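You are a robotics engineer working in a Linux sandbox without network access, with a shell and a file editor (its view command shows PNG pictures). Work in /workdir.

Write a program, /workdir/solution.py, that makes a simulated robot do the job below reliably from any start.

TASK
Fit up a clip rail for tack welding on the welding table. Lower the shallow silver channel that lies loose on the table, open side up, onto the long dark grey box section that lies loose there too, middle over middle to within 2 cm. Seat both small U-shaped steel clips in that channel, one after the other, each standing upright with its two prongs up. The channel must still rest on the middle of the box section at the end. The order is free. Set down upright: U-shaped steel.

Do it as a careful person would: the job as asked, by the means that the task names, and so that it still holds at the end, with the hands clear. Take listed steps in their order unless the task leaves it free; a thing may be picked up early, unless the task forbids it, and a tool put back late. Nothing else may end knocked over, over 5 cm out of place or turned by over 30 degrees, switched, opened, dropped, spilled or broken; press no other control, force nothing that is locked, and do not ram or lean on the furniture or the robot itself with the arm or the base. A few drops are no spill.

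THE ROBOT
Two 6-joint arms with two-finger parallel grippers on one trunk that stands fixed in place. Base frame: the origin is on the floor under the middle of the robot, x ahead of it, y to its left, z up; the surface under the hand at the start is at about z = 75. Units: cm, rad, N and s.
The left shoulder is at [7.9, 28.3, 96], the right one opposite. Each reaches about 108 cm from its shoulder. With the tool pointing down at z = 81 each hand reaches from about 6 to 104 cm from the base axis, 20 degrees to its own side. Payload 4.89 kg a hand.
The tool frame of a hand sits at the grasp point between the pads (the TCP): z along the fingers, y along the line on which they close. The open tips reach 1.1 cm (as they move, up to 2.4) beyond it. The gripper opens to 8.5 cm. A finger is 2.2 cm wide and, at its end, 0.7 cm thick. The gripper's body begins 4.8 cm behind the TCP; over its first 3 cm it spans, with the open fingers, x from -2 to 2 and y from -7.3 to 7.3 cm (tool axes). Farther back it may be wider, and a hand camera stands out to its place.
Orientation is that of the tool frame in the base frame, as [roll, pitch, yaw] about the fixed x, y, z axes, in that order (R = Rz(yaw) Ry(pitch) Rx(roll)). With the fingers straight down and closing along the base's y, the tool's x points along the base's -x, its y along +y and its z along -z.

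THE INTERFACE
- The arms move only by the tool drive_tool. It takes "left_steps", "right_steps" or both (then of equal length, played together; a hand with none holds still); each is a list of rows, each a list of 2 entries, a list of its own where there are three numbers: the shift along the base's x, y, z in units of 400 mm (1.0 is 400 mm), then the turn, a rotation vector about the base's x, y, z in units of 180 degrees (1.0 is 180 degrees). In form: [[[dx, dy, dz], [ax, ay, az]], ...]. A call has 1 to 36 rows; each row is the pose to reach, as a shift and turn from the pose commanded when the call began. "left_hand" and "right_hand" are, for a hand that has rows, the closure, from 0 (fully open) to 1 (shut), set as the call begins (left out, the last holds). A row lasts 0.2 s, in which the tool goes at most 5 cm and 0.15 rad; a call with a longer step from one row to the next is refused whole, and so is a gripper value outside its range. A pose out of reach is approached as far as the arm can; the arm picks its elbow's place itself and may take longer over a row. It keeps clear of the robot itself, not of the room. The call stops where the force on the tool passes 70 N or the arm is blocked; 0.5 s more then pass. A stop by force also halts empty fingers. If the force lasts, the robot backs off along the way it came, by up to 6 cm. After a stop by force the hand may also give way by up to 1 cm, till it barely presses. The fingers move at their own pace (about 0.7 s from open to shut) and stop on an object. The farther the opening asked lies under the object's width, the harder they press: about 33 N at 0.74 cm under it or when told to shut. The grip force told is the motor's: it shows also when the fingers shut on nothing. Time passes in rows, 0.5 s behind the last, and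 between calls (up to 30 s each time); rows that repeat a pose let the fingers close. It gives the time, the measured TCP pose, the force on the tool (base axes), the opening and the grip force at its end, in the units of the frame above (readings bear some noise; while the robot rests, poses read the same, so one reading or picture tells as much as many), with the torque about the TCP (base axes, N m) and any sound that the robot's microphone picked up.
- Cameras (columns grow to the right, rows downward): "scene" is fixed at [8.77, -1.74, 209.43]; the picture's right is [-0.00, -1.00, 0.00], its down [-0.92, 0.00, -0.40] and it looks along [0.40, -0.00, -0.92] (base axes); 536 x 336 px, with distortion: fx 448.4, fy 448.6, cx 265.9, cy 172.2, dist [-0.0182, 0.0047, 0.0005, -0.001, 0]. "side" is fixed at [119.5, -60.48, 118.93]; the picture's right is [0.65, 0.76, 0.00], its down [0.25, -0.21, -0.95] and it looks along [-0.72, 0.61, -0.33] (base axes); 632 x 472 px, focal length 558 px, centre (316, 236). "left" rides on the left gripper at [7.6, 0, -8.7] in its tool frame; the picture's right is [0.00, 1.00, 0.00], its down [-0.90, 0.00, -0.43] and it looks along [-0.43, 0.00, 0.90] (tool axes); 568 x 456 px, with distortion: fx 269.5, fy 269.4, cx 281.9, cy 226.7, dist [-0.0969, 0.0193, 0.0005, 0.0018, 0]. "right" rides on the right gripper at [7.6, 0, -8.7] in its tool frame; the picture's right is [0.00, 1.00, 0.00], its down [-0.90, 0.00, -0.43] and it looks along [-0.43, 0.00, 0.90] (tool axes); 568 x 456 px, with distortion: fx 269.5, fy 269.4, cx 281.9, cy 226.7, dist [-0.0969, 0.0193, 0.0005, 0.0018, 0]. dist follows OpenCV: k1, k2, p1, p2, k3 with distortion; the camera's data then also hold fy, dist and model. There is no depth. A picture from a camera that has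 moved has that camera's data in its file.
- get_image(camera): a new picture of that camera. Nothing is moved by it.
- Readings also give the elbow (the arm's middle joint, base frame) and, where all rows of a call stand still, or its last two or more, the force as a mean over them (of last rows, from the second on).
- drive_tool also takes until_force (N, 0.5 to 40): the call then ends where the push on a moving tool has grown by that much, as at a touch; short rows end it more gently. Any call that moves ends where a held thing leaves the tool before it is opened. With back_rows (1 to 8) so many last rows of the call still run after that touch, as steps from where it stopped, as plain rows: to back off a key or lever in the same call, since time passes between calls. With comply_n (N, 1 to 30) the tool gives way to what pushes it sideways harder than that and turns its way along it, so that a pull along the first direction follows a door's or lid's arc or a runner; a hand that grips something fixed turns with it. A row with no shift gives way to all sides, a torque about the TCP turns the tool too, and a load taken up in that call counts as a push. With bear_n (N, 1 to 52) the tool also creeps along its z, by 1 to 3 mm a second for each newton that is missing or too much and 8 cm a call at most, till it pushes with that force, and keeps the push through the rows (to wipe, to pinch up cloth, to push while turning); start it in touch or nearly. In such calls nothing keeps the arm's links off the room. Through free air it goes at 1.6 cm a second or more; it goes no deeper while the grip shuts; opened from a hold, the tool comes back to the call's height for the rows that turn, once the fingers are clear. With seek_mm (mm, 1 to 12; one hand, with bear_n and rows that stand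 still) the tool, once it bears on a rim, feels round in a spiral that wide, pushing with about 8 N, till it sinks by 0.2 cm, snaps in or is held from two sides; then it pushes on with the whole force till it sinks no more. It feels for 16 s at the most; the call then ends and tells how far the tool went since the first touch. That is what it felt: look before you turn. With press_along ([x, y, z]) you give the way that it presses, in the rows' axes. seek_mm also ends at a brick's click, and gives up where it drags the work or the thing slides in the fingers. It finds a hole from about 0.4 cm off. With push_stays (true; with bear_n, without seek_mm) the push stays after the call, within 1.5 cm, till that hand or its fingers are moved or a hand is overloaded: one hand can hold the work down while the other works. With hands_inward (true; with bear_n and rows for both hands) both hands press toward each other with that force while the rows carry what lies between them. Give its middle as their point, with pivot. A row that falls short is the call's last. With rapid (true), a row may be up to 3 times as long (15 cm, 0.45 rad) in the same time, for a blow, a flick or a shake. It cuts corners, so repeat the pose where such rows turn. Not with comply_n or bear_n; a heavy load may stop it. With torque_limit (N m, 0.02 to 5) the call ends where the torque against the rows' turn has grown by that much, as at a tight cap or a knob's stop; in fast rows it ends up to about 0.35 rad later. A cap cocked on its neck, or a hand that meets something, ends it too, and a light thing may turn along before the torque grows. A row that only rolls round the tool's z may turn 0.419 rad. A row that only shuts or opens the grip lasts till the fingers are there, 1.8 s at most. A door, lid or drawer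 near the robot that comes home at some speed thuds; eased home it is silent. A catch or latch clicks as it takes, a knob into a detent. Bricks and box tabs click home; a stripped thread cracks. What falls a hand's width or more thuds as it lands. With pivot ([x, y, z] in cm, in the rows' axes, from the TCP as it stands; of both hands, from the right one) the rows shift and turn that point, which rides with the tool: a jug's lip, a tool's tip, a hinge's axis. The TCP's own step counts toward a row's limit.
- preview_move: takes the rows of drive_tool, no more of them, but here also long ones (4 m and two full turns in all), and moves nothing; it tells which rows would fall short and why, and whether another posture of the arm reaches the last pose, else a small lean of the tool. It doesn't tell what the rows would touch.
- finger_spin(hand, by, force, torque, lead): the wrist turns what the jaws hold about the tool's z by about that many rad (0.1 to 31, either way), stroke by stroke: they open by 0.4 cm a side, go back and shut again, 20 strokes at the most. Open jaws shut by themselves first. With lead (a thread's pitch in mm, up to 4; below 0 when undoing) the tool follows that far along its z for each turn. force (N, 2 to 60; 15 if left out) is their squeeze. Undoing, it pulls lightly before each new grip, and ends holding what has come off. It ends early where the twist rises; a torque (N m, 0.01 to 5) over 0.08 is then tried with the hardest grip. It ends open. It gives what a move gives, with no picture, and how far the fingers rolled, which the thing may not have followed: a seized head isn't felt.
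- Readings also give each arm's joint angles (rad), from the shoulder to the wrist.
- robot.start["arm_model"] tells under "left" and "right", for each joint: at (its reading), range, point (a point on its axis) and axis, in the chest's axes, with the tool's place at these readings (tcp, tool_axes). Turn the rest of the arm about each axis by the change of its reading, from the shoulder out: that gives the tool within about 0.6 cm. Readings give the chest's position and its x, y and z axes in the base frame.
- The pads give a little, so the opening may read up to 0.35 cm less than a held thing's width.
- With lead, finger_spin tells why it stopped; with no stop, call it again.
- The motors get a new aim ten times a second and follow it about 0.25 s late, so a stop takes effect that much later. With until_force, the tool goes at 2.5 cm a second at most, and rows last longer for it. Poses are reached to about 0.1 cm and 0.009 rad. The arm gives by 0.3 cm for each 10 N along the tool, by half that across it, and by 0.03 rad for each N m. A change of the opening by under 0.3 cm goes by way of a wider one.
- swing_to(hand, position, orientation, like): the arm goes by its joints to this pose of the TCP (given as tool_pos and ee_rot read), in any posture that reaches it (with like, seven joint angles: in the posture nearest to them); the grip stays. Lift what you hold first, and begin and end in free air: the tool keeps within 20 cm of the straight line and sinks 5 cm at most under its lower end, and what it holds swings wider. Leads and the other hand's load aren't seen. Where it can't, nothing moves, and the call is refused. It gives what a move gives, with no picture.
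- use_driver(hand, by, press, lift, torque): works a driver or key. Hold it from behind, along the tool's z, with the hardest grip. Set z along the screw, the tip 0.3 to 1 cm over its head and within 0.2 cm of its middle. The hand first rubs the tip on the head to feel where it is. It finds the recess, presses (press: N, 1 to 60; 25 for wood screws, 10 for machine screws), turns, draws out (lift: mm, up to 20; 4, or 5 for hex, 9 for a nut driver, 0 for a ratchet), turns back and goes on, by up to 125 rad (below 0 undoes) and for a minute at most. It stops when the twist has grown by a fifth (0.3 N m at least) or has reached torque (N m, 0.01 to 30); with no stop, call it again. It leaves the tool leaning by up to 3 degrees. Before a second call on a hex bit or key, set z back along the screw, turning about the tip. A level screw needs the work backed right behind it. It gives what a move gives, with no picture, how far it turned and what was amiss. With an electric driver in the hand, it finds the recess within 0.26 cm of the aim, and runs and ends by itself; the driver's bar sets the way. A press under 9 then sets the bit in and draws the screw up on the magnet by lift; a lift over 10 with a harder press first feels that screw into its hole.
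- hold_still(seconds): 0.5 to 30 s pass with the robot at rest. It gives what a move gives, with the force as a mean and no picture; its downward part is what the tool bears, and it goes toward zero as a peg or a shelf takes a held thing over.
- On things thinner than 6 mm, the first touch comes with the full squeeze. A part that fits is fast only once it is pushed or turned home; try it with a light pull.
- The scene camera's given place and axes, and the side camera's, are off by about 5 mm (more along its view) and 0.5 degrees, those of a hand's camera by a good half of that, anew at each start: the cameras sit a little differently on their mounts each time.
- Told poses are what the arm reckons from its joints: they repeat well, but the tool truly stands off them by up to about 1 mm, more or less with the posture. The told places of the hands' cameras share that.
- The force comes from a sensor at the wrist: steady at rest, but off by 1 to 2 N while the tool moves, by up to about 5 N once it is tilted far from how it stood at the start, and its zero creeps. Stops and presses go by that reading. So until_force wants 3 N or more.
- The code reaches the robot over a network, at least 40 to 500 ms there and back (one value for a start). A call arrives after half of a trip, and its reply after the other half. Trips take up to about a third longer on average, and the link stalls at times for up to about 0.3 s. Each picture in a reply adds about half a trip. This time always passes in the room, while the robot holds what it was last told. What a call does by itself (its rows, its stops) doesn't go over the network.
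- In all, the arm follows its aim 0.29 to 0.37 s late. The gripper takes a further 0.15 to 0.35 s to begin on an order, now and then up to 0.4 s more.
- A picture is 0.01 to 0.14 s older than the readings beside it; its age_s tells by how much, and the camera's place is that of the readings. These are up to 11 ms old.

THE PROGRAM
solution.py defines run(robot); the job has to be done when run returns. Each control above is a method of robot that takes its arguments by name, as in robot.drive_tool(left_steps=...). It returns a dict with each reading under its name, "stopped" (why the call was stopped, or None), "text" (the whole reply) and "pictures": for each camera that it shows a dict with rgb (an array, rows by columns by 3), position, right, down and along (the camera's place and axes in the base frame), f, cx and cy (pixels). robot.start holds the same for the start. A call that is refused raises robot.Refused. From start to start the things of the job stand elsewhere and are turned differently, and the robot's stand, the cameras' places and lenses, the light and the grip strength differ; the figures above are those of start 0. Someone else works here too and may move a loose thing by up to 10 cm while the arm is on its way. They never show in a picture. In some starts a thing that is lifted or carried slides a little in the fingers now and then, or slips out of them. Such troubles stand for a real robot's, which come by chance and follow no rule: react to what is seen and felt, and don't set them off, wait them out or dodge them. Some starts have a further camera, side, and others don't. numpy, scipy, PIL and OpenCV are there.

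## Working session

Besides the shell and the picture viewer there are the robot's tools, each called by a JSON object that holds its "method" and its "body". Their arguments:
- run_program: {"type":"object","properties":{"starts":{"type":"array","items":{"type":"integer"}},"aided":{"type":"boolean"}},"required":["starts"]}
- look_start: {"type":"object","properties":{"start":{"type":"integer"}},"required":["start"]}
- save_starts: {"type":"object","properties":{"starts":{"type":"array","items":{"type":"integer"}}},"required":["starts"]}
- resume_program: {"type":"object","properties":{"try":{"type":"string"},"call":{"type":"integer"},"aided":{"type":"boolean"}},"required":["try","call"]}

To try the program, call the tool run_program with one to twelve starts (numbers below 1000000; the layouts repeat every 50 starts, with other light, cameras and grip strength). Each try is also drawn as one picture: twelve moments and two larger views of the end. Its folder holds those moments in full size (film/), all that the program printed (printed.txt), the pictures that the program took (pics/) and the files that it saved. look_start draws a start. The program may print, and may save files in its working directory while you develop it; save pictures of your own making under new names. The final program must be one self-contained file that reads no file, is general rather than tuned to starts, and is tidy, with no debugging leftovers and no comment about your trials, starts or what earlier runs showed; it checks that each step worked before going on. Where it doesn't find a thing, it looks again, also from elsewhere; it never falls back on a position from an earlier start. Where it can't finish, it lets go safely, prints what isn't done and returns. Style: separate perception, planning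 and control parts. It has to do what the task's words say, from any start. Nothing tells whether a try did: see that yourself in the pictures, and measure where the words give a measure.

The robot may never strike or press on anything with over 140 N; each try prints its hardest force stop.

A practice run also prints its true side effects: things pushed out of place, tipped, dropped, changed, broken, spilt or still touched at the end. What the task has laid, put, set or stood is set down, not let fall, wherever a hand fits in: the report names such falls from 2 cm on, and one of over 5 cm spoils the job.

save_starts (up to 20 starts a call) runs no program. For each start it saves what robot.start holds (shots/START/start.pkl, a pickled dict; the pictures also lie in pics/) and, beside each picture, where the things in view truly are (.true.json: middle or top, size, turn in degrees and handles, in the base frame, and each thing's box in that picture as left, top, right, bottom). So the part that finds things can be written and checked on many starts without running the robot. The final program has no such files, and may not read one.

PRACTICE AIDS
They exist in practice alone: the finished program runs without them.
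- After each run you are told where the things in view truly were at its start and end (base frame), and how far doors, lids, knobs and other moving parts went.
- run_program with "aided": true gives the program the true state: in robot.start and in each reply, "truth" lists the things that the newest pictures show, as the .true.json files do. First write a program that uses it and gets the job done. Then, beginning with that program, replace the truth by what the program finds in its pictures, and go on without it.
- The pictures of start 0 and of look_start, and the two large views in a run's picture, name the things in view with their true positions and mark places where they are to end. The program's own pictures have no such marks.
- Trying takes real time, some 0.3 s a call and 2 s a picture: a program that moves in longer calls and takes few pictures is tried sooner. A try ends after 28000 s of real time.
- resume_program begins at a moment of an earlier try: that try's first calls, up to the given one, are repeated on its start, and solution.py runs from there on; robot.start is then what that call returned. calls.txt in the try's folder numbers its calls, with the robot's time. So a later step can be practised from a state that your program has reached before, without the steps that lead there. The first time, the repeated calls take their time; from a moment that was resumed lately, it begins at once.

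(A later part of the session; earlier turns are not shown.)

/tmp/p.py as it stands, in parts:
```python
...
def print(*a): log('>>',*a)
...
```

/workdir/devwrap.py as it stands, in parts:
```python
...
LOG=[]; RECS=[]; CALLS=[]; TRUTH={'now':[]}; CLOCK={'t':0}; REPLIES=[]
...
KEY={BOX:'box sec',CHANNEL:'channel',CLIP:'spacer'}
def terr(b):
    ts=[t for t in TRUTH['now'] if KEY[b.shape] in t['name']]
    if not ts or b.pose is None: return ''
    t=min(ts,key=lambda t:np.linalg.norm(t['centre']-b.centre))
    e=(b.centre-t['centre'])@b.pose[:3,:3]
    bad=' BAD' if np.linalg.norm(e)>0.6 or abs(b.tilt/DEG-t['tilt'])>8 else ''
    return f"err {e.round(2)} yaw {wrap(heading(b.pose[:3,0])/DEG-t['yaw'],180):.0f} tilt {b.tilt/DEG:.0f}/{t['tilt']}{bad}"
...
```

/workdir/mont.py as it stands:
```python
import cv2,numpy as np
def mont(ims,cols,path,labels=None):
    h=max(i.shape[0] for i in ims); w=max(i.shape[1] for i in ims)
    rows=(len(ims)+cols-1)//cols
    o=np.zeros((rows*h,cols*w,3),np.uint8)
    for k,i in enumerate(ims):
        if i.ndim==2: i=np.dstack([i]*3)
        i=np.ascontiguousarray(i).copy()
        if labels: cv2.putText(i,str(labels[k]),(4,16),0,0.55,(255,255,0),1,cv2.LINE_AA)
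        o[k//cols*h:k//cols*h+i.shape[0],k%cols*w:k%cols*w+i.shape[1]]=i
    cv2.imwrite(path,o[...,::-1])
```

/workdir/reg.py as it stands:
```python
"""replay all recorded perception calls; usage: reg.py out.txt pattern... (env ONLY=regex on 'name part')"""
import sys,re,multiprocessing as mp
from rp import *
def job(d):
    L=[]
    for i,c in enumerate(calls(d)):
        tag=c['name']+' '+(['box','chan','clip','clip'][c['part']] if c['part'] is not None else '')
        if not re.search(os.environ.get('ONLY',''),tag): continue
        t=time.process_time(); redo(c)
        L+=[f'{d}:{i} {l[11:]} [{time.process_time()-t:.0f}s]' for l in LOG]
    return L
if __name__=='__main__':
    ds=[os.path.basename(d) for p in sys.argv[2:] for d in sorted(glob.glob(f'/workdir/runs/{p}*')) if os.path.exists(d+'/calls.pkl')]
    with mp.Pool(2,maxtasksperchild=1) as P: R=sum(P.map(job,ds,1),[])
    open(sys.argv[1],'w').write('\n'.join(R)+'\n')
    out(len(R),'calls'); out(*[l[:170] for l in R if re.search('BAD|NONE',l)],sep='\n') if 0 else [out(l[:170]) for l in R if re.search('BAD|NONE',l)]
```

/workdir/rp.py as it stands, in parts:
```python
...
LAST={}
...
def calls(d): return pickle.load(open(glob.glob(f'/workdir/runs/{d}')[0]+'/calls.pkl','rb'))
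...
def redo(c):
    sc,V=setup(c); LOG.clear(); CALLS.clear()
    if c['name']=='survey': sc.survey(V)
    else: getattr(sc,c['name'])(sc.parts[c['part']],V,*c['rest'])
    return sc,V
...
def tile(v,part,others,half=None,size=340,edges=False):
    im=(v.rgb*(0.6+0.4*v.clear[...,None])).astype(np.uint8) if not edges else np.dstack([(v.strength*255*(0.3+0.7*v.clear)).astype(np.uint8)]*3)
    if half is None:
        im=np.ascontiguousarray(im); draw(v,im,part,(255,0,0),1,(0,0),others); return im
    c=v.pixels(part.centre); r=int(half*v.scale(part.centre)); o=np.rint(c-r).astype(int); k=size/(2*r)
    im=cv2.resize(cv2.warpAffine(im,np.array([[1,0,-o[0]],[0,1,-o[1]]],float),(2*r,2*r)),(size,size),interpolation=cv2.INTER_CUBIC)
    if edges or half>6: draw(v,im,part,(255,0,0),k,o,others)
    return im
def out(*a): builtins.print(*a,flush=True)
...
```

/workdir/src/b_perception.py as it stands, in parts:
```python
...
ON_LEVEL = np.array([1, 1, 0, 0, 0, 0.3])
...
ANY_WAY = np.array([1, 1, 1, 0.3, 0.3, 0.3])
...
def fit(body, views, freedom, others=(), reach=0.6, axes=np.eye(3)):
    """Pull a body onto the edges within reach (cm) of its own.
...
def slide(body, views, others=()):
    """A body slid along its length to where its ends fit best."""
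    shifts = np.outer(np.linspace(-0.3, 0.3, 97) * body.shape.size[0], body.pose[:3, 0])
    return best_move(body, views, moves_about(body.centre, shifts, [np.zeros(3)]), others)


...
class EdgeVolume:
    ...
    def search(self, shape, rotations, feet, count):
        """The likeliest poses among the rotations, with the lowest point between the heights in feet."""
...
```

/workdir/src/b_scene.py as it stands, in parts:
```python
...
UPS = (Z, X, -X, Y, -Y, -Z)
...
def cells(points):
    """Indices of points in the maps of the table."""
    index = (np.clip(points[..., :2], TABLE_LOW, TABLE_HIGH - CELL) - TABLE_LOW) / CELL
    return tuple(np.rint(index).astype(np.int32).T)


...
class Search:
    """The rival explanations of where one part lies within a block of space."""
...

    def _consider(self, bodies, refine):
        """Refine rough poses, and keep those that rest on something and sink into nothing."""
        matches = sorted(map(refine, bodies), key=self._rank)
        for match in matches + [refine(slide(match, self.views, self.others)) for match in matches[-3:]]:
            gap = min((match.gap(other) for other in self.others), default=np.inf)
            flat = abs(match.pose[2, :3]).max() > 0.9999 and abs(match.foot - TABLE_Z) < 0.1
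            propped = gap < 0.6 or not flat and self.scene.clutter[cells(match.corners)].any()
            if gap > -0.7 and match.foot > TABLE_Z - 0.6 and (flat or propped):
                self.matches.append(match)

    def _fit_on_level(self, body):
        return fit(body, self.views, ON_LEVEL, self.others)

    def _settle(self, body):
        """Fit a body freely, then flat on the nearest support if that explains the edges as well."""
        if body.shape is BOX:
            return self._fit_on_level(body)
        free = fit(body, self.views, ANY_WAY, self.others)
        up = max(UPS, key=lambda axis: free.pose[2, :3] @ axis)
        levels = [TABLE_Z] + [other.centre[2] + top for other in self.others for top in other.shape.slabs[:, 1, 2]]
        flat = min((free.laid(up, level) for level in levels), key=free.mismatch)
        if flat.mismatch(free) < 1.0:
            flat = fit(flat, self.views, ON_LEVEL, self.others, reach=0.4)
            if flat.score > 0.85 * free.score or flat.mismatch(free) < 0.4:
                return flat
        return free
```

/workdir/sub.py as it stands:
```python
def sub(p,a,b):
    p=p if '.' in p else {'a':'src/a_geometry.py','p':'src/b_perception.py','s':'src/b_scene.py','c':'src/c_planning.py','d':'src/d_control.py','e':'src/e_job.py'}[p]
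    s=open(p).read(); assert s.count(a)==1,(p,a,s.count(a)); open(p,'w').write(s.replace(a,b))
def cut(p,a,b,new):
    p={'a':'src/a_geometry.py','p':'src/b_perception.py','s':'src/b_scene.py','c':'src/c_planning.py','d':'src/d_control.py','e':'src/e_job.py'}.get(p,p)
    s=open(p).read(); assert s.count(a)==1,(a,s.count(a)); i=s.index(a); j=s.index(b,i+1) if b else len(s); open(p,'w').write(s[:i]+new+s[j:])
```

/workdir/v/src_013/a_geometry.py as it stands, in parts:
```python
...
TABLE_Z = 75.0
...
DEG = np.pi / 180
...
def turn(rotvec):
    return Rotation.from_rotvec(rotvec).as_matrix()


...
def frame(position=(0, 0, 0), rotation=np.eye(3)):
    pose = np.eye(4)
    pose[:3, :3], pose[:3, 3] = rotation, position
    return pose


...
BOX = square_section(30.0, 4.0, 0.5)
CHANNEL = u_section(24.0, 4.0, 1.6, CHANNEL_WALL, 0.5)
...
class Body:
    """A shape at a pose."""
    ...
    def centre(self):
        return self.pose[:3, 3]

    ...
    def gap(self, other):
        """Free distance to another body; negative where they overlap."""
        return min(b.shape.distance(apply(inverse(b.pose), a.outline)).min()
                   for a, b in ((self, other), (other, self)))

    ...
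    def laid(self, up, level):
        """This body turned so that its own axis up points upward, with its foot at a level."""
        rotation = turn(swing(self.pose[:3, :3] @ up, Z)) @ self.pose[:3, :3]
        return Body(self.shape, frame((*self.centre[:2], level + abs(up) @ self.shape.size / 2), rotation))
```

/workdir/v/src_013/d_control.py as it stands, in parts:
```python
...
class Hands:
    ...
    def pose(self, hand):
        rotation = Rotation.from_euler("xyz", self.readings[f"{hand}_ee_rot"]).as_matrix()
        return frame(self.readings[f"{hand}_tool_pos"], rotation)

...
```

```bash
cd /workdir && export OMP_NUM_THREADS=1 && HALF=17 COLS=3 python3 - <<'E'
from rp import *
ims=[]
for a in ['012_start12:6','012_start17:3','012_start18:3']:
    d,i=a.split(':'); c=calls(d)[int(i)]; sc,V=redo(c); out(*LOG); s=LAST['s']
    t=[t for t in c['truth'] if 'channel' in t['name']][0]; out(t['centre'],t['yaw'],t['tilt'], [ (t['centre'],t['yaw']) for t in c['truth'] if 'box sec' in t['name']], sc.box.centre)
    for m in sorted(s.matches,key=s._rank)[::-1][:5]: out('  ',f'{m.score:.2f} {m.merit:.0f} {m.length:.0f}',terr(m))
    tb=Body(CHANNEL,frame(t['centre'],turn(Z*t['yaw']*DEG)@turn(X*t['tilt']*DEG)))
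    m=fit(tb,s.views,ON_LEVEL,s.others); out('  true',f'{m.score:.2f} {m.merit:.0f} {m.length:.0f}',terr(m), min(m.gap(o) for o in s.others))
    ims+=[tile(v,Body(CHANNEL,m.pose),s.others,17,size=420) for v in s.views]
mont(ims,3,'v/rp.png')
E
```

```text
  76.8   0 examine chan 3 v best 0.44/806 (exp 0.04/-708) riv 0.19/200 err [-2.09  0.12 -0.  ] yaw 0 tilt 180/180 BAD
[75.4, -8.9, 75.8] -78.0 180 [([82.1, -6.8, 77.0], 105.0)] [82.01555386 -7.15587171 77.        ]
   0.44 806 2827 err [ 2.09 -0.12 -0.  ] yaw 0 tilt 180/180 BAD
   0.19 200 5584 err [-0.27  3.82  0.  ] yaw 0 tilt 0/180 BAD
   0.18 139 5170 err [-4.53  3.84  0.  ] yaw 0 tilt 0/180 BAD
   0.16 13 1057 err [-12.04 -27.43   8.56] yaw 63 tilt 9/180 BAD
   0.15 -3 800 err [-11.03  27.09  -9.46] yaw 61 tilt 170/180 BAD
  true 0.55 1154 2899 err [0.17 0.12 0.  ] yaw 0 tilt 180/180 2.392088827330994
  62.1   0 examine chan 3 v best 0.42/737 (exp 0.01/-865) riv 0.26/568 err [-0.03  0.02 -0.  ] yaw -1 tilt 180/0 BAD
[64.9, -6.6, 75.8] -87.0 0 [([71.0, -5.7, 77.0], -90.0)] [70.93889796 -5.79532771 77.        ]
   0.42 737 2747 err [ 0.03 -0.02 -0.  ] yaw -1 tilt 180/0 BAD
   0.26 568 4995 err [5.03 0.   0.  ] yaw -0 tilt 0/0 BAD
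   0.25 508 5000 err [ 5.01 -0.03  0.  ] yaw -0 tilt 0/0 BAD
   0.31 439 2674 err [ 4.94 -0.02 -0.  ] yaw -0 tilt 180/0 BAD
   0.31 439 2674 err [ 4.94 -0.02 -0.  ] yaw -0 tilt 180/0 BAD
  true 0.35 1030 5053 err [-0.02 -0.03  0.  ] yaw -0 tilt 0/0 1.4679147213915797
  57.4   0 examine chan 3 v NONE (exp 0.01/-829) riv 0.07/-132 err [0.03 2.91 8.68] yaw -17 tilt 0/0 BAD
[70.7, 7.9, 75.8] -103.0 0 [([65.8, 10.1, 77.0], -102.0)] [65.47823459 10.01362519 77.        ]
   0.07 -132 1600 err [-12.96  19.45  -3.53] yaw -90 tilt 174/0 BAD
   0.05 -142 1367 err [-19.88 -19.9    4.46] yaw 88 tilt 11/0 BAD
   0.06 -163 1771 err [-9.93 19.67 -2.8 ] yaw 90 tilt 176/0 BAD
   0.05 -190 1816 err [-17.28 -19.8    3.81] yaw 89 tilt 9/0 BAD
   0.06 -249 2628 err [-12.87 -19.59   3.82] yaw 89 tilt 8/0 BAD
  true 0.35 773 3901 err [-0.19 -0.18  0.  ] yaw -0 tilt 0/0 1.1636008504504218
```

View /workdir/v/rp.png

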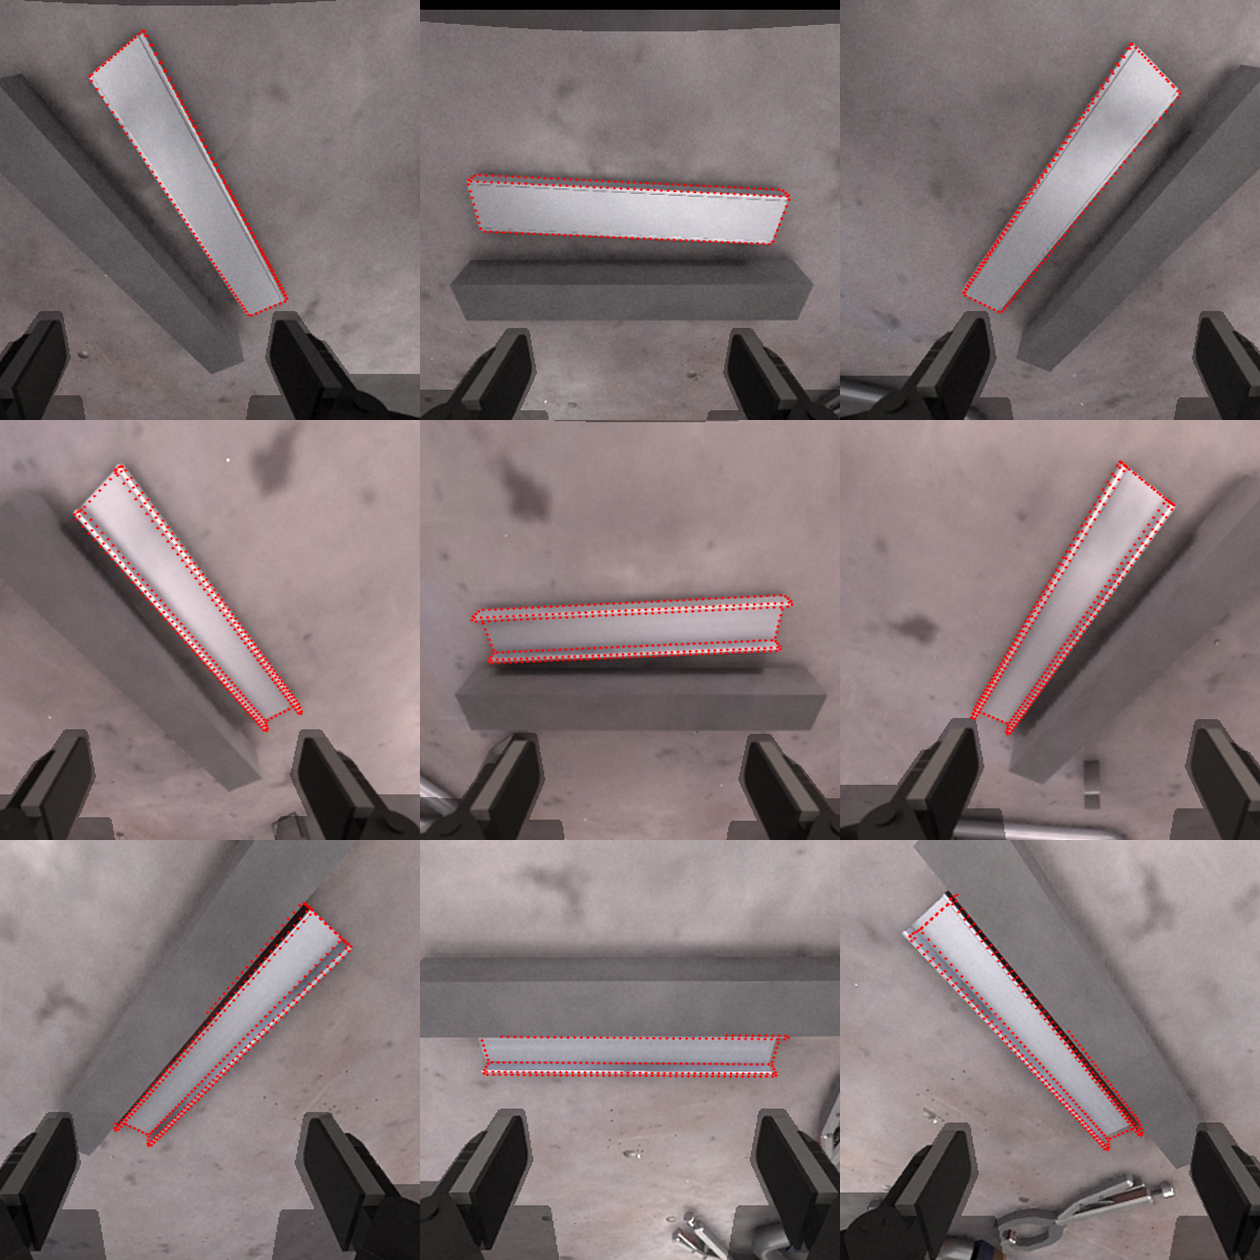

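```bash
cd /workdir && export OMP_NUM_THREADS=1 && python3 - <<'E'
from rp import *
import rp
oc=Search._consider
def c2(s,bodies,refine):
    out(' --',len(bodies))
    for b in bodies[:9]:
        m=refine(b); out('   raw',terr(b)[4:-4],'->',f'{m.score:.2f} {m.merit:.0f}',terr(m)[4:], round(min(m.gap(o) for o in s.others),1))
    oc(s,bodies,refine)
Search._consider=c2
for a in ['012_start12:6','012_start17:3','012_start18:3']:
    d,i=a.split(':'); c=calls(d)[int(i)]; out(a,c['rest']); sc,V=redo(c); out(*LOG)
E
```

```text
012_start12:6 (array([79.37617764, -7.88785357, 78.        ]),)
 -- 16
   raw [-0.18  0.06  0.8 ] yaw 0 tilt 0/180 -> 0.32 939 [-0.18 -0.15  0.81] yaw 0 tilt 15/180 BAD 2.2
   raw [-3.47  0.13  0.4 ] yaw 3 tilt 0/180 -> 0.26 539 [-3.57  0.12  0.2 ] yaw 1 tilt 0/180 BAD 2.6
   raw [5.47 0.11 0.4 ] yaw -4 tilt 0/180 -> 0.19 218 [5.28 0.07 0.2 ] yaw -1 tilt 0/180 BAD 1.9
   raw [-0.18  3.75  0.  ] yaw 0 tilt 0/180 -> 0.19 200 [-0.27  3.82  0.  ] yaw 0 tilt 0/180 BAD 6.1
   raw [2.25 3.62 0.  ] yaw 0 tilt 0/180 -> 0.18 152 [2.34 3.86 0.2 ] yaw 0 tilt 0/180 BAD 6.0
   raw [-5.05 -0.12  0.8 ] yaw -4 tilt 0/180 -> 0.25 531 [-5.01 -0.16  0.48] yaw -0 tilt 15/180 BAD 2.2
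   raw [-9.12 -0.39  0.4 ] yaw -4 tilt 0/180 -> 0.22 313 [-9.51 -0.    0.2 ] yaw -0 tilt 0/180 BAD 2.7
   raw [-1.43 -3.75  0.  ] yaw 0 tilt 0/180 -> 0.33 498 [-1.37 -3.91 -0.84] yaw -0 tilt 13/180 BAD -1.6
   raw [-4.42  3.65  0.  ] yaw -2 tilt 0/180 -> 0.18 139 [-4.53  3.84  0.  ] yaw 0 tilt 0/180 BAD 6.3
 -- 3
   raw [-12.04  27.43  -8.56] yaw 63 tilt 171/180 -> 0.15 -3 [-11.03  27.09  -9.46] yaw 61 tilt 170/180 BAD 8.9
   raw [-4.53 -3.84 -0.  ] yaw 0 tilt 180/180 -> 0.15 11 [-4.56 -3.85  0.98] yaw -1 tilt 175/180 BAD 6.2
   raw [-0.27 -3.82 -0.  ] yaw 0 tilt 180/180 -> 0.19 96 [-0.09 -3.88  0.89] yaw -1 tilt 176/180 BAD 5.9
 -- 16
   raw [-0.18 -0.17  0.88] yaw 0 tilt 15/180 -> 0.32 945 [-0.16 -0.14  0.97] yaw 0 tilt 16/180 BAD 2.2
   raw [ 0.3  -0.16  2.37] yaw 3 tilt 17/180 -> 0.30 860 [-0.08 -0.12  1.16] yaw 1 tilt 15/180 BAD 2.5
   raw [ 2.52 -0.17  1.49] yaw 3 tilt 16/180 -> 0.27 674 [ 2.59 -0.12  0.85] yaw 1 tilt 15/180 BAD 2.3
   raw [0.37 0.32 1.95] yaw -3 tilt 9/180 -> 0.30 854 [-0.16 -0.14  1.14] yaw -0 tilt 15/180 BAD 2.2
   raw [ 2.34  0.15 -0.95] yaw 0 tilt 150/180 -> 0.44 806 [ 2.09 -0.12 -0.  ] yaw 0 tilt 180/180 BAD 2.3
   raw [-4.19 -0.24  1.32] yaw 0 tilt 15/180 -> 0.27 604 [-4.3  -0.14  0.83] yaw 0 tilt 16/180 BAD 2.4
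   raw [-2.73  0.17  0.97] yaw 0 tilt 6/180 -> 0.28 683 [-3.18 -0.12  0.65] yaw 1 tilt 14/180 BAD 2.3
   raw [2.44 0.33 2.02] yaw 3 tilt 12/180 -> 0.27 619 [ 2.73 -0.14  0.85] yaw 1 tilt 15/180 BAD 2.2
   raw [ 5.31 -0.16  1.19] yaw 0 tilt 16/180 -> 0.23 453 [ 5.54 -0.13  0.83] yaw 0 tilt 15/180 BAD 2.0
 -- 3
   raw [-4.53 -3.84 -0.  ] yaw 0 tilt 180/180 -> 0.15 11 [-4.56 -3.85  0.98] yaw -1 tilt 175/180 BAD 6.2
   raw [-0.27 -3.82 -0.  ] yaw 0 tilt 180/180 -> 0.19 96 [-0.09 -3.88  0.89] yaw -1 tilt 176/180 BAD 5.9
   raw [2.09 0.12 0.  ] yaw 0 tilt 0/180 -> 0.28 686 [0.41 0.13 0.2 ] yaw 0 tilt 0/180 BAD 2.4
  76.8   0 examine chan 3 v best 0.44/806 (exp 0.04/-708) riv 0.19/200 err [-2.09  0.12 -0.  ] yaw 0 tilt 180/180 BAD
012_start17:3 (array([67.38670857, -5.81974085, 78.        ]),)
 -- 16
   raw [-0.02 -0.09  0.  ] yaw -0 tilt -> 0.36 1042 [0.02 0.08 0.2 ] yaw -1 tilt 0/0 1.6
   raw [ 5.19 -0.14  0.  ] yaw 2 tilt 0/0 -> 0.26 568 [5.03 0.   0.  ] yaw -0 tilt 0/0 BAD 1.7
   raw [-4.05  0.04  0.  ] yaw 4 tilt 0/0 -> 0.24 439 [-3.49  0.04  0.2 ] yaw 0 tilt 0/0 BAD 1.2
   raw [8.38 0.28 0.  ] yaw -6 tilt 0/0 -> 0.23 390 [ 7.93 -0.   -0.14] yaw -1 tilt 14/0 BAD 1.7
   raw [0.15 3.91 0.  ] yaw -0 tilt 0/0 -> 0.20 274 [-0.04  3.8  -0.  ] yaw -1 tilt 0/0 BAD 5.3
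   raw [2.78 0.03 0.  ] yaw -6 tilt 0/0 -> 0.19 204 [ 2.56 -0.   -0.03] yaw -1 tilt 12/0 BAD 1.6
   raw [-6.81 -0.38  0.  ] yaw -6 tilt 0/0 -> 0.24 419 [-6.72  0.06  0.2 ] yaw -1 tilt 0/0 BAD 1.5
   raw [ 9.19 -0.49  0.  ] yaw 4 tilt 0/0 -> 0.26 491 [ 9.12 -0.13  0.13] yaw -0 tilt 10/0 BAD 1.7
   raw [13.18  0.31  0.8 ] yaw -3 tilt 0/0 -> 0.21 259 [13.15 -0.02 -0.04] yaw -0 tilt 13/0 BAD 1.9
 -- 3
   raw [-3.45 -3.8  -0.  ] yaw -1 tilt 180/0 -> 0.16 34 [-3.35 -3.82 -0.  ] yaw -1 tilt 180/0 BAD 5.2
   raw [-0.04 -3.8  -0.  ] yaw -1 tilt 180/0 -> 0.18 72 [-0.31 -3.82  0.  ] yaw -1 tilt 180/0 BAD 5.3
   raw [ 5.03 -0.   -0.  ] yaw -0 tilt 180/0 -> 0.31 439 [ 4.94 -0.02 -0.  ] yaw -0 tilt 180/0 BAD 1.7
 -- 16
   raw [-0.02 -0.09  0.  ] yaw 0 tilt -> 0.35 1040 [0.02 0.07 0.2 ] yaw -1 tilt 0/0 1.6
   raw [-0.15  0.31  1.24] yaw -3 tilt 6/0 -> 0.34 982 [0.02 0.11 0.2 ] yaw -1 tilt 0/0 1.7
   raw [0.13 0.31 1.24] yaw 0 tilt 6/0 -> 0.35 1026 [0.01 0.09 0.2 ] yaw -1 tilt 0/0 1.6
   raw [-0.14  0.71  2.5 ] yaw -3 tilt 12/0 -> 0.30 801 [-0.01 -0.11  1.12] yaw -2 tilt 15/0 BAD 1.8
   raw [0.42 0.09 2.42] yaw 3 tilt 17/0 -> 0.33 942 [ 0.07 -0.03  0.99] yaw 1 tilt 15/0 BAD 1.3
   raw [2.19 0.18 2.09] yaw -3 tilt 16/0 -> 0.28 679 [1.58 0.07 0.82] yaw -2 tilt 12/0 BAD 2.0
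   raw [-3.08  0.31  1.4 ] yaw -3 tilt 9/0 -> 0.29 720 [-3.48 -0.03  0.41] yaw -1 tilt 11/0 BAD 1.5
   raw [2.44 0.05 1.04] yaw -3 tilt 15/0 -> 0.24 457 [ 2.47 -0.05  0.45] yaw -1 tilt 17/0 BAD 1.6
   raw [2.68 0.59 1.47] yaw 0 tilt 9/0 -> 0.29 712 [ 2.79 -0.04  0.2 ] yaw -0 tilt 13/0 BAD 1.4
 -- 3
   raw [4.94 0.02 0.  ] yaw -0 tilt 0/0 -> 0.30 769 [ 5.1  -0.02  0.23] yaw -1 tilt 10/0 BAD 1.7
   raw [5.01 0.03 0.  ] yaw -0 tilt 180/0 -> 0.31 439 [ 4.93 -0.02  0.  ] yaw -0 tilt 180/0 BAD 1.7
   raw [ 5.03 -0.   -0.  ] yaw -0 tilt 180/0 -> 0.31 439 [ 4.94 -0.02 -0.  ] yaw -0 tilt 180/0 BAD 1.7
  62.1   0 examine chan 3 v best 0.42/737 (exp 0.01/-865) riv 0.26/568 err [-0.03  0.02 -0.  ] yaw -1 tilt 180/0 BAD
012_start18:3 (array([68.14686656,  9.35995029, 78.        ]),)
 -- 16
   raw [-0.08 -0.27  0.  ] yaw 0 tilt -> 0.41 965 [ 0.26 -0.15 -0.98] yaw -0 tilt 23/0 BAD 1.7
   raw [-3.38 -0.18  0.  ] yaw 0 tilt 0/0 -> 0.33 677 [-3.57 -0.15 -1.23] yaw -1 tilt 23/0 BAD 1.5
   raw [10.11  0.38  0.8 ] yaw -2 tilt 0/0 -> 0.17 108 [10.33 -0.17 -1.51] yaw 1 tilt 22/0 BAD 1.9
   raw [ 2.73 -0.18  0.  ] yaw 3 tilt 0/0 -> 0.30 544 [ 2.62 -0.2  -1.55] yaw 0 tilt 23/0 BAD 2.1
   raw [-10.76  -0.18   0.  ] yaw 0 tilt 0/0 -> 0.22 285 [-10.96  -0.15  -1.31] yaw -1 tilt 23/0 BAD 1.5
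   raw [-5.82  0.2   0.  ] yaw 6 tilt 0/0 -> 0.22 293 [-5.81 -0.22 -2.04] yaw -1 tilt 23/0 BAD 1.9
   raw [ 5.15 -0.38  0.  ] yaw 6 tilt 0/0 -> 0.22 272 [ 5.15 -0.34 -1.66] yaw 2 tilt 20/0 BAD 2.1
   raw [ 8.55 -4.09  0.  ] yaw 0 tilt 0/0 -> 0.15 -22 [ 8.17 -4.31 -1.42] yaw 2 tilt 5/0 BAD 5.6
   raw [-0.09 -3.96  0.  ] yaw 0 tilt 0/0 -> 0.23 342 [ 0.35 -4.09 -0.98] yaw -1 tilt 4/0 BAD 5.2
 -- 2
   raw [-9.83 19.79 -2.42] yaw 89 tilt 176/0 -> 0.06 -163 [-9.93 19.67 -2.8 ] yaw 90 tilt 176/0 BAD 2.6
   raw [ 3.26 -3.58 -8.1 ] yaw -2 tilt 159/0 -> 0.17 46 [ 3.1  -3.66 -8.23] yaw -4 tilt 156/0 BAD -0.9
 -- 16
   raw [-0.09 -0.27  0.  ] yaw 1 tilt -> 0.38 921 [ 0.27 -0.16 -0.96] yaw -0 tilt 22/0 BAD 1.7
   raw [ 0.15 -0.08  1.14] yaw -2 tilt 15/0 -> 0.41 973 [-0.09 -0.12 -0.46] yaw -0 tilt 22/0 BAD 1.5
   raw [-0.09  0.52  1.27] yaw 4 tilt 6/0 -> 0.40 943 [-0.31 -0.14 -0.88] yaw -0 tilt 23/0 BAD 1.6
   raw [-0.22  0.61  1.86] yaw -5 tilt 9/0 -> 0.40 962 [-0.29 -0.15 -0.75] yaw -1 tilt 22/0 BAD 1.5
   raw [ 4.38 -0.26  0.44] yaw 1 tilt 15/0 -> 0.31 622 [ 4.44 -0.12 -0.69] yaw -0 tilt 22/0 BAD 1.6
   raw [-4.64 -0.14  0.47] yaw 1 tilt 15/0 -> 0.32 669 [-4.82 -0.12 -0.76] yaw -1 tilt 23/0 BAD 1.5
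   raw [ 0.14 -0.86  1.18] yaw 1 tilt 60/0 -> 0.33 735 [ 0.16  0.24 -0.98] yaw 2 tilt 39/0 BAD 1.7
   raw [2.49 0.45 1.52] yaw -2 tilt 6/0 -> 0.40 946 [ 0.51 -0.16 -0.71] yaw -1 tilt 23/0 BAD 1.4
   raw [10.11 -0.27  0.44] yaw 1 tilt 15/0 -> 0.20 228 [10.62 -0.18 -1.06] yaw 2 tilt 24/0 BAD 1.6
 -- 3
   raw [ 3.26 -3.58 -8.1 ] yaw -2 tilt 159/0 -> 0.17 46 [ 3.1  -3.66 -8.23] yaw -4 tilt 156/0 BAD -0.9
   raw [ -9.93 -19.67   2.8 ] yaw 90 tilt 4/0 -> 0.05 -296 [ -9.87 -19.84   2.99] yaw 89 tilt 6/0 BAD 2.8
   raw [-12.96 -19.45   3.53] yaw -90 tilt 6/0 -> 0.06 -249 [-12.87 -19.59   3.82] yaw 89 tilt 8/0 BAD 5.1
  57.4   0 examine chan 3 v NONE (exp 0.01/-829) riv 0.07/-132 err [0.03 2.91 8.68] yaw -17 tilt 0/0 BAD
```

```bash
cd /workdir && export OMP_NUM_THREADS=1 && python3 - <<'E'
from sub import *
cut('s','''    def _consider(self, bodies, refine):''',None,'''    def _consider(self, bodies, refine):
        """Refine rough poses, the best of them also after a lengthwise slide."""
        matches = sorted(filter(self._is_at_rest, map(refine, bodies)), key=self._rank)
        slid = [refine(slide(match, self.views, self.others)) for match in matches[-3:]]
        self.matches += matches + list(filter(self._is_at_rest, slid))

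    def _is_at_rest(self, body):
        """Whether a body is borne by something and sinks into nothing."""
        gap = min((body.gap(other) for other in self.others), default=np.inf)
        flat = abs(body.pose[2, :3]).max() > 0.9999 and abs(body.foot - TABLE_Z) < 0.1
        propped = gap < 0.6 or self.scene.clutter is not None and self.scene.clutter[cells(body.corners)].any()
        return gap > -0.7 and body.foot > TABLE_Z - 0.6 and (flat or propped)

    def _fit_on_level(self, body):
        return fit(body, self.views, ON_LEVEL, self.others)

    def _settle(self, body):
        """Fit a body flat on the nearest support, unless a leaning pose explains the edges clearly better."""
        if body.shape is BOX:
            return self._fit_on_level(body)
        free = fit(body, self.views, ANY_WAY, self.others)
        up = max(UPS, key=lambda axis: free.pose[2, :3] @ axis)
        levels = [other.centre[2] + top for other in self.others if free.gap(other) < 1.0
                  for top in other.shape.slabs[:, 1, 2]]
        flat = min((free.laid(up, level) for level in [TABLE_Z] + levels), key=free.mismatch)
        flat = fit(flat, self.views, ON_LEVEL, self.others, reach=0.4)
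        mismatch = flat.mismatch(free)
        as_good = self._is_at_rest(flat) and (mismatch < 0.4 or mismatch < 1.6 and flat.score > 0.85 * free.score)
        return free if self._is_at_rest(free) and not as_good else flat
''')
E
time ONLY='examine|survey' timeout 3000 python3 reg.py v/r1.txt 012 010 009 008
```

```text
317 calls
012_start17:6 examine chan 3 v best 0.28/247 (exp 0.06/-559) riv 0.22/277 err [ 9.94  0.15 -0.  ] yaw -1 tilt 180/0 BAD [9s]
012_start17:7 examine chan 3 v best 0.28/619 (exp 0.29/333) riv 0.39/526 err [-6.79  0.05 -0.  ] yaw -1 tilt 0/0 BAD [8s]
012_start18:17 examine chan 3 v best 0.36/1096 (exp 0.07/-490) riv 0.34/950 err [-0.17 -0.19  0.76] yaw -1 tilt 21/0 BAD [8s]
012_start18:26 examine box  3 v NONE (exp 0.17/28) riv 0.16/2 err [-0.17  0.39  0.  ] yaw -0 tilt 0/0 [1s]
real	8m11.724s
user	15m32.937s
sys	0m17.821s
```

```bash
cd /workdir && export OMP_NUM_THREADS=1 && cat > tv.py <<'E'
from rp import *
ims=[]
for a in sys.argv[1:]:
    d,i=a.split(':'); c=calls(d)[int(i)]; sc,V=redo(c); out(a,*LOG); s=LAST['s']; sh=s.part.shape
    t=min([t for t in c['truth'] if KEY[sh] in t['name']],key=lambda t:np.linalg.norm(t['centre']-s.part.centre)); out(t['centre'],t['yaw'],t['tilt'], [ (t['centre'],t['yaw']) for t in c['truth'] if 'box sec' in t['name']], sc.box.centre.round(1))
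    for m in sorted(s.matches,key=s._rank)[::-1][:4]: out('  ',f'{m.score:.2f} {m.merit:.0f} {m.length:.0f}',terr(m),[round(m.gap(o),2) for o in s.others],round(m.foot,2))
    ims+=[tile(v,s.part,s.others,sh.size.max()/2+4,size=420) for v in s.views]
    if 'E' in os.environ: ims+=[tile(v,s.part,s.others,sh.size.max()/2+4,size=420,edges=True) for v in s.views]
mont(ims,3,'v/rp.png')
E
python3 tv.py 012_start18:17 012_start17:6
```

```text
012_start18:17  250.2   0 examine chan 3 v best 0.36/1096 (exp 0.07/-490) riv 0.34/950 err [-0.17 -0.19  0.76] yaw -1 tilt 21/0 BAD
[61.5, 10.4, 75.8] -102.0 0 [([65.8, 10.1, 77.0], -102.0)] [65.5 10.  77. ]
   0.36 1096 5172 err [-0.17 -0.19  0.76] yaw -1 tilt 21/0 BAD [np.float64(-0.28), np.float64(13.48), np.float64(13.65)] 74.76
   0.34 950 5124 err [ 0.32 -0.18  1.48] yaw 2 tilt 21/0 BAD [np.float64(-0.29), np.float64(13.95), np.float64(12.77)] 74.57
   0.33 930 5037 err [-0.15 -0.2   0.83] yaw -1 tilt 22/0 BAD [np.float64(-0.28), np.float64(13.48), np.float64(13.65)] 74.66
   0.33 866 4908 err [0.21 0.09 0.  ] yaw -1 tilt 0/0 [np.float64(0.02), np.float64(13.94), np.float64(13.6)] 75.0
012_start17:6  112.5   0 examine chan 3 v best 0.28/247 (exp 0.06/-559) riv 0.22/277 err [ 9.94  0.15 -0.  ] yaw -1 tilt 180/0 BAD
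[76.8, -9.1, 75.8] -57.0 0 [([79.2, -3.8, 77.0], -60.0)] [70.9 -5.8 77. ]
   0.22 277 3839 err [-9.76  0.17 -0.  ] yaw -0 tilt 0/0 BAD [np.float64(0.84), np.float64(0.99), np.float64(30.77)] 75.0
   0.22 273 3839 err [-8.63  0.14 -0.  ] yaw -0 tilt 0/0 BAD [np.float64(0.24), np.float64(1.01), np.float64(29.7)] 75.0
   0.28 247 1931 err [-9.94 -0.15 -0.  ] yaw -1 tilt 180/0 BAD [np.float64(0.95), np.float64(0.86), np.float64(30.94)] 75.0
   0.28 240 1907 err [-8.65 -0.17  0.  ] yaw -0 tilt 180/0 BAD [np.float64(0.23), np.float64(1.0), np.float64(29.73)] 75.0
```

View /workdir/v/rp.png

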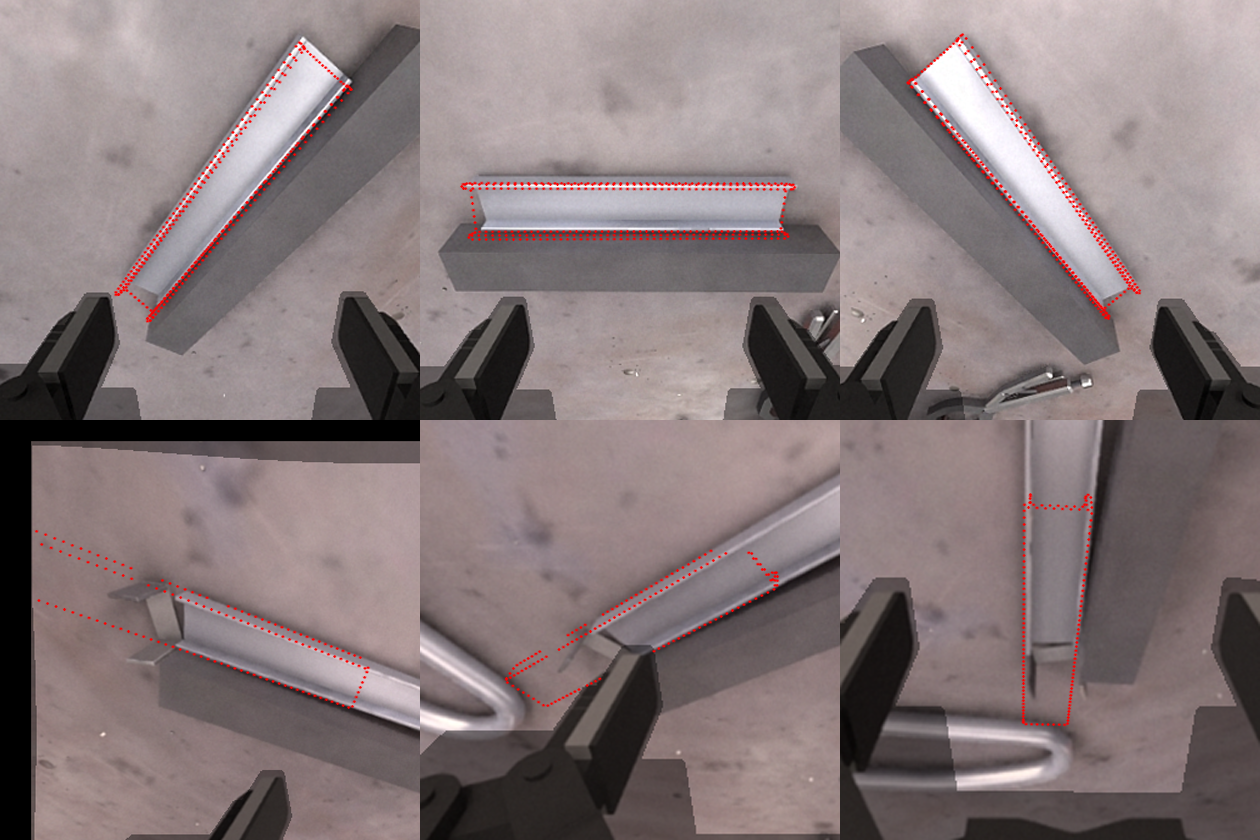

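```bash
cd /workdir && cat > st.py <<'E'
import sys,re,collections,numpy as np
S=collections.defaultdict(list)
for l in open(sys.argv[1]):
    m=re.search(r'(survey|confirm|examine) (\w+) +(\d) v best ([\d.]+)/(-?\d+).*?(?:riv ([\d.]+)/(-?\d+)|$)',l)
    if m and 'BAD' not in l:
        t=re.search(r'tilt (\d+)/(\d+)',l); tilted=bool(t) and int(t[2])%90>4
        S[m[1],m[2],m[3],'tilted' if tilted else ''].append([float(m[4]),float(m[5]),float(m[6] or 0),float(m[7] or 0)])
for k,v in sorted(S.items()):
    v=np.array(v); print(*k,len(v),'score',np.percentile(v[:,0],[0,10,50]).round(2),'merit',v[:,1].min(),'riv',np.percentile(v[:,2],[50,100]).round(2),'ratio',np.sort(v[:,3]/np.maximum(v[:,1],1))[-3:].round(2))
E
python3 st.py v/r1.txt; grep -h "(exp" v/r1.txt | grep -v BAD | sed -E 's/.*examine (\w+).*\(exp ([0-9.-]+).*/\1 \2/' | sort | awk '{a[$1]=a[$1]" "$2} END{for(k in a)print k,a[k]}'
```

```text
examine box 3  59 score [0.29 0.33 0.41] merit 284.0 riv [0.26 0.47] ratio [0.74 0.77 0.77]
examine box 5  1 score [0.2 0.2 0.2] merit 181.0 riv [0.18 0.18] ratio [0.63]
examine chan 1  1 score [0.39 0.39 0.39] merit 350.0 riv [0.56 0.56] ratio [0.96]
examine chan 2  2 score [0.42 0.42 0.44] merit 793.0 riv [0.35 0.37] ratio [0.39 0.68]
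examine chan 3  79 score [0.3  0.39 0.44] merit 723.0 riv [0.37 0.48] ratio [0.83 0.86 0.94]
examine chan 3 tilted 2 score [0.39 0.4  0.42] merit 1392.0 riv [0.42 0.48] ratio [0.58 0.75]
examine chan 5  1 score [0.36 0.36 0.36] merit 1599.0 riv [0.36 0.36] ratio [0.54]
examine clip 3  70 score [0.29 0.32 0.34] merit 130.0 riv [0.23 0.46] ratio [0.76 0.8  0.89]
examine clip 3 tilted 10 score [0.25 0.27 0.29] merit 117.0 riv [0.26 0.29] ratio [0.63 0.92 0.93]
survey box 6  22 score [0.3  0.35 0.46] merit 406.0 riv [0.35 0.49] ratio [0.72 0.75 0.75]
survey chan 6  22 score [0.36 0.38 0.42] merit 519.0 riv [0.3  0.37] ratio [0.69 0.74 0.77]
survey clip 6  44 score [0.29 0.34 0.39] merit 115.0 riv [0.3  0.47] ratio [0.92 0.92 0.98]
clip  0.01 0.01 0.01 0.01 0.01 0.01 0.01 0.01 0.01 0.01 0.01 0.01 0.02 0.02 0.02 0.02 0.02 0.02 0.03 0.03 0.03 0.03 0.03 0.04 0.04 0.04
box  0.17 0.29 0.30
chan  0.00 0.01 0.01 0.01 0.01 0.01 0.01 0.02 0.03 0.04 0.04 0.05 0.06 0.07 0.07 0.07 0.08 0.08 0.11 0.13 0.28 0.37 0.39 0.40
```

```bash
cd /workdir && grep -E "\(exp 0\.[1-9]" v/r1.txt | cut -c1-170; echo; grep -E "examine clip.*tilt [0-9]+/([1-9][0-9]*)" v/r1.txt | cut -c1-170
```

```text
012_start12:7 examine chan 3 v best 0.52/980 (exp 0.40/667) riv 0.40/667 err [0.19 0.11 0.  ] yaw 0 tilt 180/180 [9s]
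012_start13:6 examine chan 3 v best 0.43/1367 (exp 0.28/651) riv 0.37/1060 err [ 0.07 -0.09  0.  ] yaw 0 tilt 0/0 [9s]
012_start14:15 examine chan 3 v best 0.51/920 (exp 0.39/645) riv 0.31/756 err [ 0.12  0.1  -0.  ] yaw 1 tilt 180/180 [9s]
012_start17:7 examine chan 3 v best 0.28/619 (exp 0.29/333) riv 0.39/526 err [-6.79  0.05 -0.  ] yaw -1 tilt 0/0 BAD [8s]
012_start18:26 examine box  3 v NONE (exp 0.17/28) riv 0.16/2 err [-0.17  0.39  0.  ] yaw -0 tilt 0/0 [1s]
010_start2:3 examine chan 3 v best 0.43/1369 (exp 0.13/-90) riv 0.33/903 err [-0.02  0.07 -0.  ] yaw 1 tilt 0/0 [9s]
010_start6:34 examine chan 3 v best 0.57/787 (exp 0.11/-233) riv 0.38/618 err [-0.03  0.   -0.03] yaw -0 tilt 90/90 [10s]
010_start7:7 examine box  3 v best 0.40/639 (exp 0.30/378) riv 0.18/70 err [0.06 0.   0.  ] yaw -1 tilt 0/0 [1s]
010_start7:15 examine box  3 v best 0.36/499 (exp 0.29/281) riv 0.21/164 err [ 0.14 -0.02  0.  ] yaw -1 tilt 0/0 [2s]
009_start4:7 examine chan 3 v best 0.47/1733 (exp 0.37/1202) riv 0.40/1335 err [-0.1   0.04 -0.  ] yaw 1 tilt 0/0 [8s]

010_start10:18 examine clip 3 v best 0.28/139 (exp 0.01/-234) riv 0.20/48 err [ 0.01  0.16 -0.52] yaw 1 tilt 48/51 [7s]
010_start10:21 examine clip 3 v best 0.38/286 (exp 0.04/-189) riv 0.27/154 err [0.23 0.13 0.23] yaw 2 tilt 67/63 [7s]
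010_start10:24 examine clip 3 v best 0.33/174 (exp 0.01/-228) riv 0.17/14 err [0.   0.14 0.26] yaw -55 tilt 90/90 [7s]
010_start2:20 examine clip 3 v best 0.33/229 (exp 0.02/-211) riv 0.19/47 err [-0.    0.07  0.13] yaw -9 tilt 90/90 [8s]
010_start2:23 examine clip 3 v best 0.52/405 (exp 0.03/-189) riv 0.46/292 err [-0.02 -0.    0.05] yaw 1 tilt 90/90 [7s]
010_start2:26 examine clip 3 v best 0.48/389 exp riv 0.44/297 err [ 0.01 -0.    0.08] yaw 1 tilt 90/90 [7s]
010_start2:32 examine clip 3 v best 0.25/117 (exp 0.01/-225) riv 0.19/41 err [ 0.07  0.   -0.35] yaw -1 tilt 62/65 [8s]
010_start2:35 examine clip 3 v best 0.33/225 (exp 0.01/-225) riv 0.12/-21 err [-0.    0.14  0.14] yaw -17 tilt 90/90 [8s]
010_start2:38 examine clip 3 v best 0.35/268 (exp 0.03/-198) riv 0.18/20 err [-0.    0.07 -0.06] yaw 86 tilt 90/90 [8s]
010_start2:41 examine clip 3 v best 0.33/260 exp riv 0.14/-7 err [-0.    0.05 -0.07] yaw 86 tilt 90/90 [9s]
010_start5:11 examine clip 3 v best 0.40/301 (exp 0.01/-228) riv 0.29/179 err [-0.11  0.06 -0.17] yaw -2 tilt 55/57 [8s]
010_start5:17 examine clip 3 v best 0.36/263 (exp 0.03/-198) riv 0.27/165 err [ 0.19 -0.01  0.23] yaw 1 tilt 62/63 [8s]
010_start6:8 examine clip 3 v best 0.28/182 (exp 0.01/-218) riv 0.22/99 err [ 0.09 -0.07 -0.1 ] yaw -1 tilt 54/55 [7s]
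010_start6:11 examine clip 3 v best 0.34/177 (exp 0.01/-220) riv 0.14/-8 err [-0.   -0.24 -0.16] yaw -42 tilt 90/90 [8s]
010_start6:14 examine clip 3 v best 0.33/130 (exp 0.02/-202) riv 0.15/3 err [-0.   -0.06 -0.13] yaw -56 tilt 90/90 [8s]
010_start6:17 examine clip 3 v best 0.29/159 (exp 0.01/-120) riv 0.16/12 err [-0.   -0.04  0.2 ] yaw -88 tilt 90/90 [8s]
010_start6:20 examine clip 3 v best 0.37/196 exp riv 0.18/31 err [ 0.   -0.03  0.04] yaw 64 tilt 90/90 [9s]
010_start6:35 examine clip 3 v best 0.39/296 (exp 0.02/-213) riv 0.29/163 err [-0.05 -0.    0.03] yaw -2 tilt 90/90 [9s]
010_start7:11 examine clip 3 v best 0.30/140 (exp 0.02/-214) riv 0.22/79 err [-0.09 -0.06 -0.54] yaw 2 tilt 55/58 [9s]
010_start7:14 examine clip 3 v best 0.28/129 exp riv 0.28/79 err [-0.1   0.01 -0.53] yaw 3 tilt 55/58 [9s]
010_start7:17 examine clip 3 v best 0.27/124 exp riv 0.25/114 err [-0.12 -0.05 -0.5 ] yaw -2 tilt 55/58 [9s]
010_start7:19 examine clip 3 v best 0.29/126 exp riv 0.28/117 err [-0.08 -0.   -0.55] yaw 2 tilt 55/58 [8s]
010_start7:22 examine clip 3 v best 0.39/293 (exp 0.01/-218) riv 0.32/166 err [-0.11 -0.   -0.16] yaw -1 tilt 90/90 [9s]
010_start7:25 examine clip 3 v best 0.43/340 (exp 0.02/-211) riv 0.43/273 err [-0.23 -0.   -0.16] yaw 1 tilt 90/90 [9s]
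010_start8:11 examine clip 3 v best 0.32/226 (exp 0.01/-234) riv 0.24/75 err [-0.    0.03 -0.34] yaw -45 tilt 90/90 [9s]
009_start3:22 examine clip 3 v best 0.34/261 (exp 0.01/-229) riv 0.26/61 err [ 0.   -0.13 -0.1 ] yaw -32 tilt 90/90 [7s]
009_start3:25 examine clip 3 v best 0.33/141 exp riv 0.14/-10 err [-0.   -0.1   0.22] yaw -29 tilt 90/90 [7s]
```

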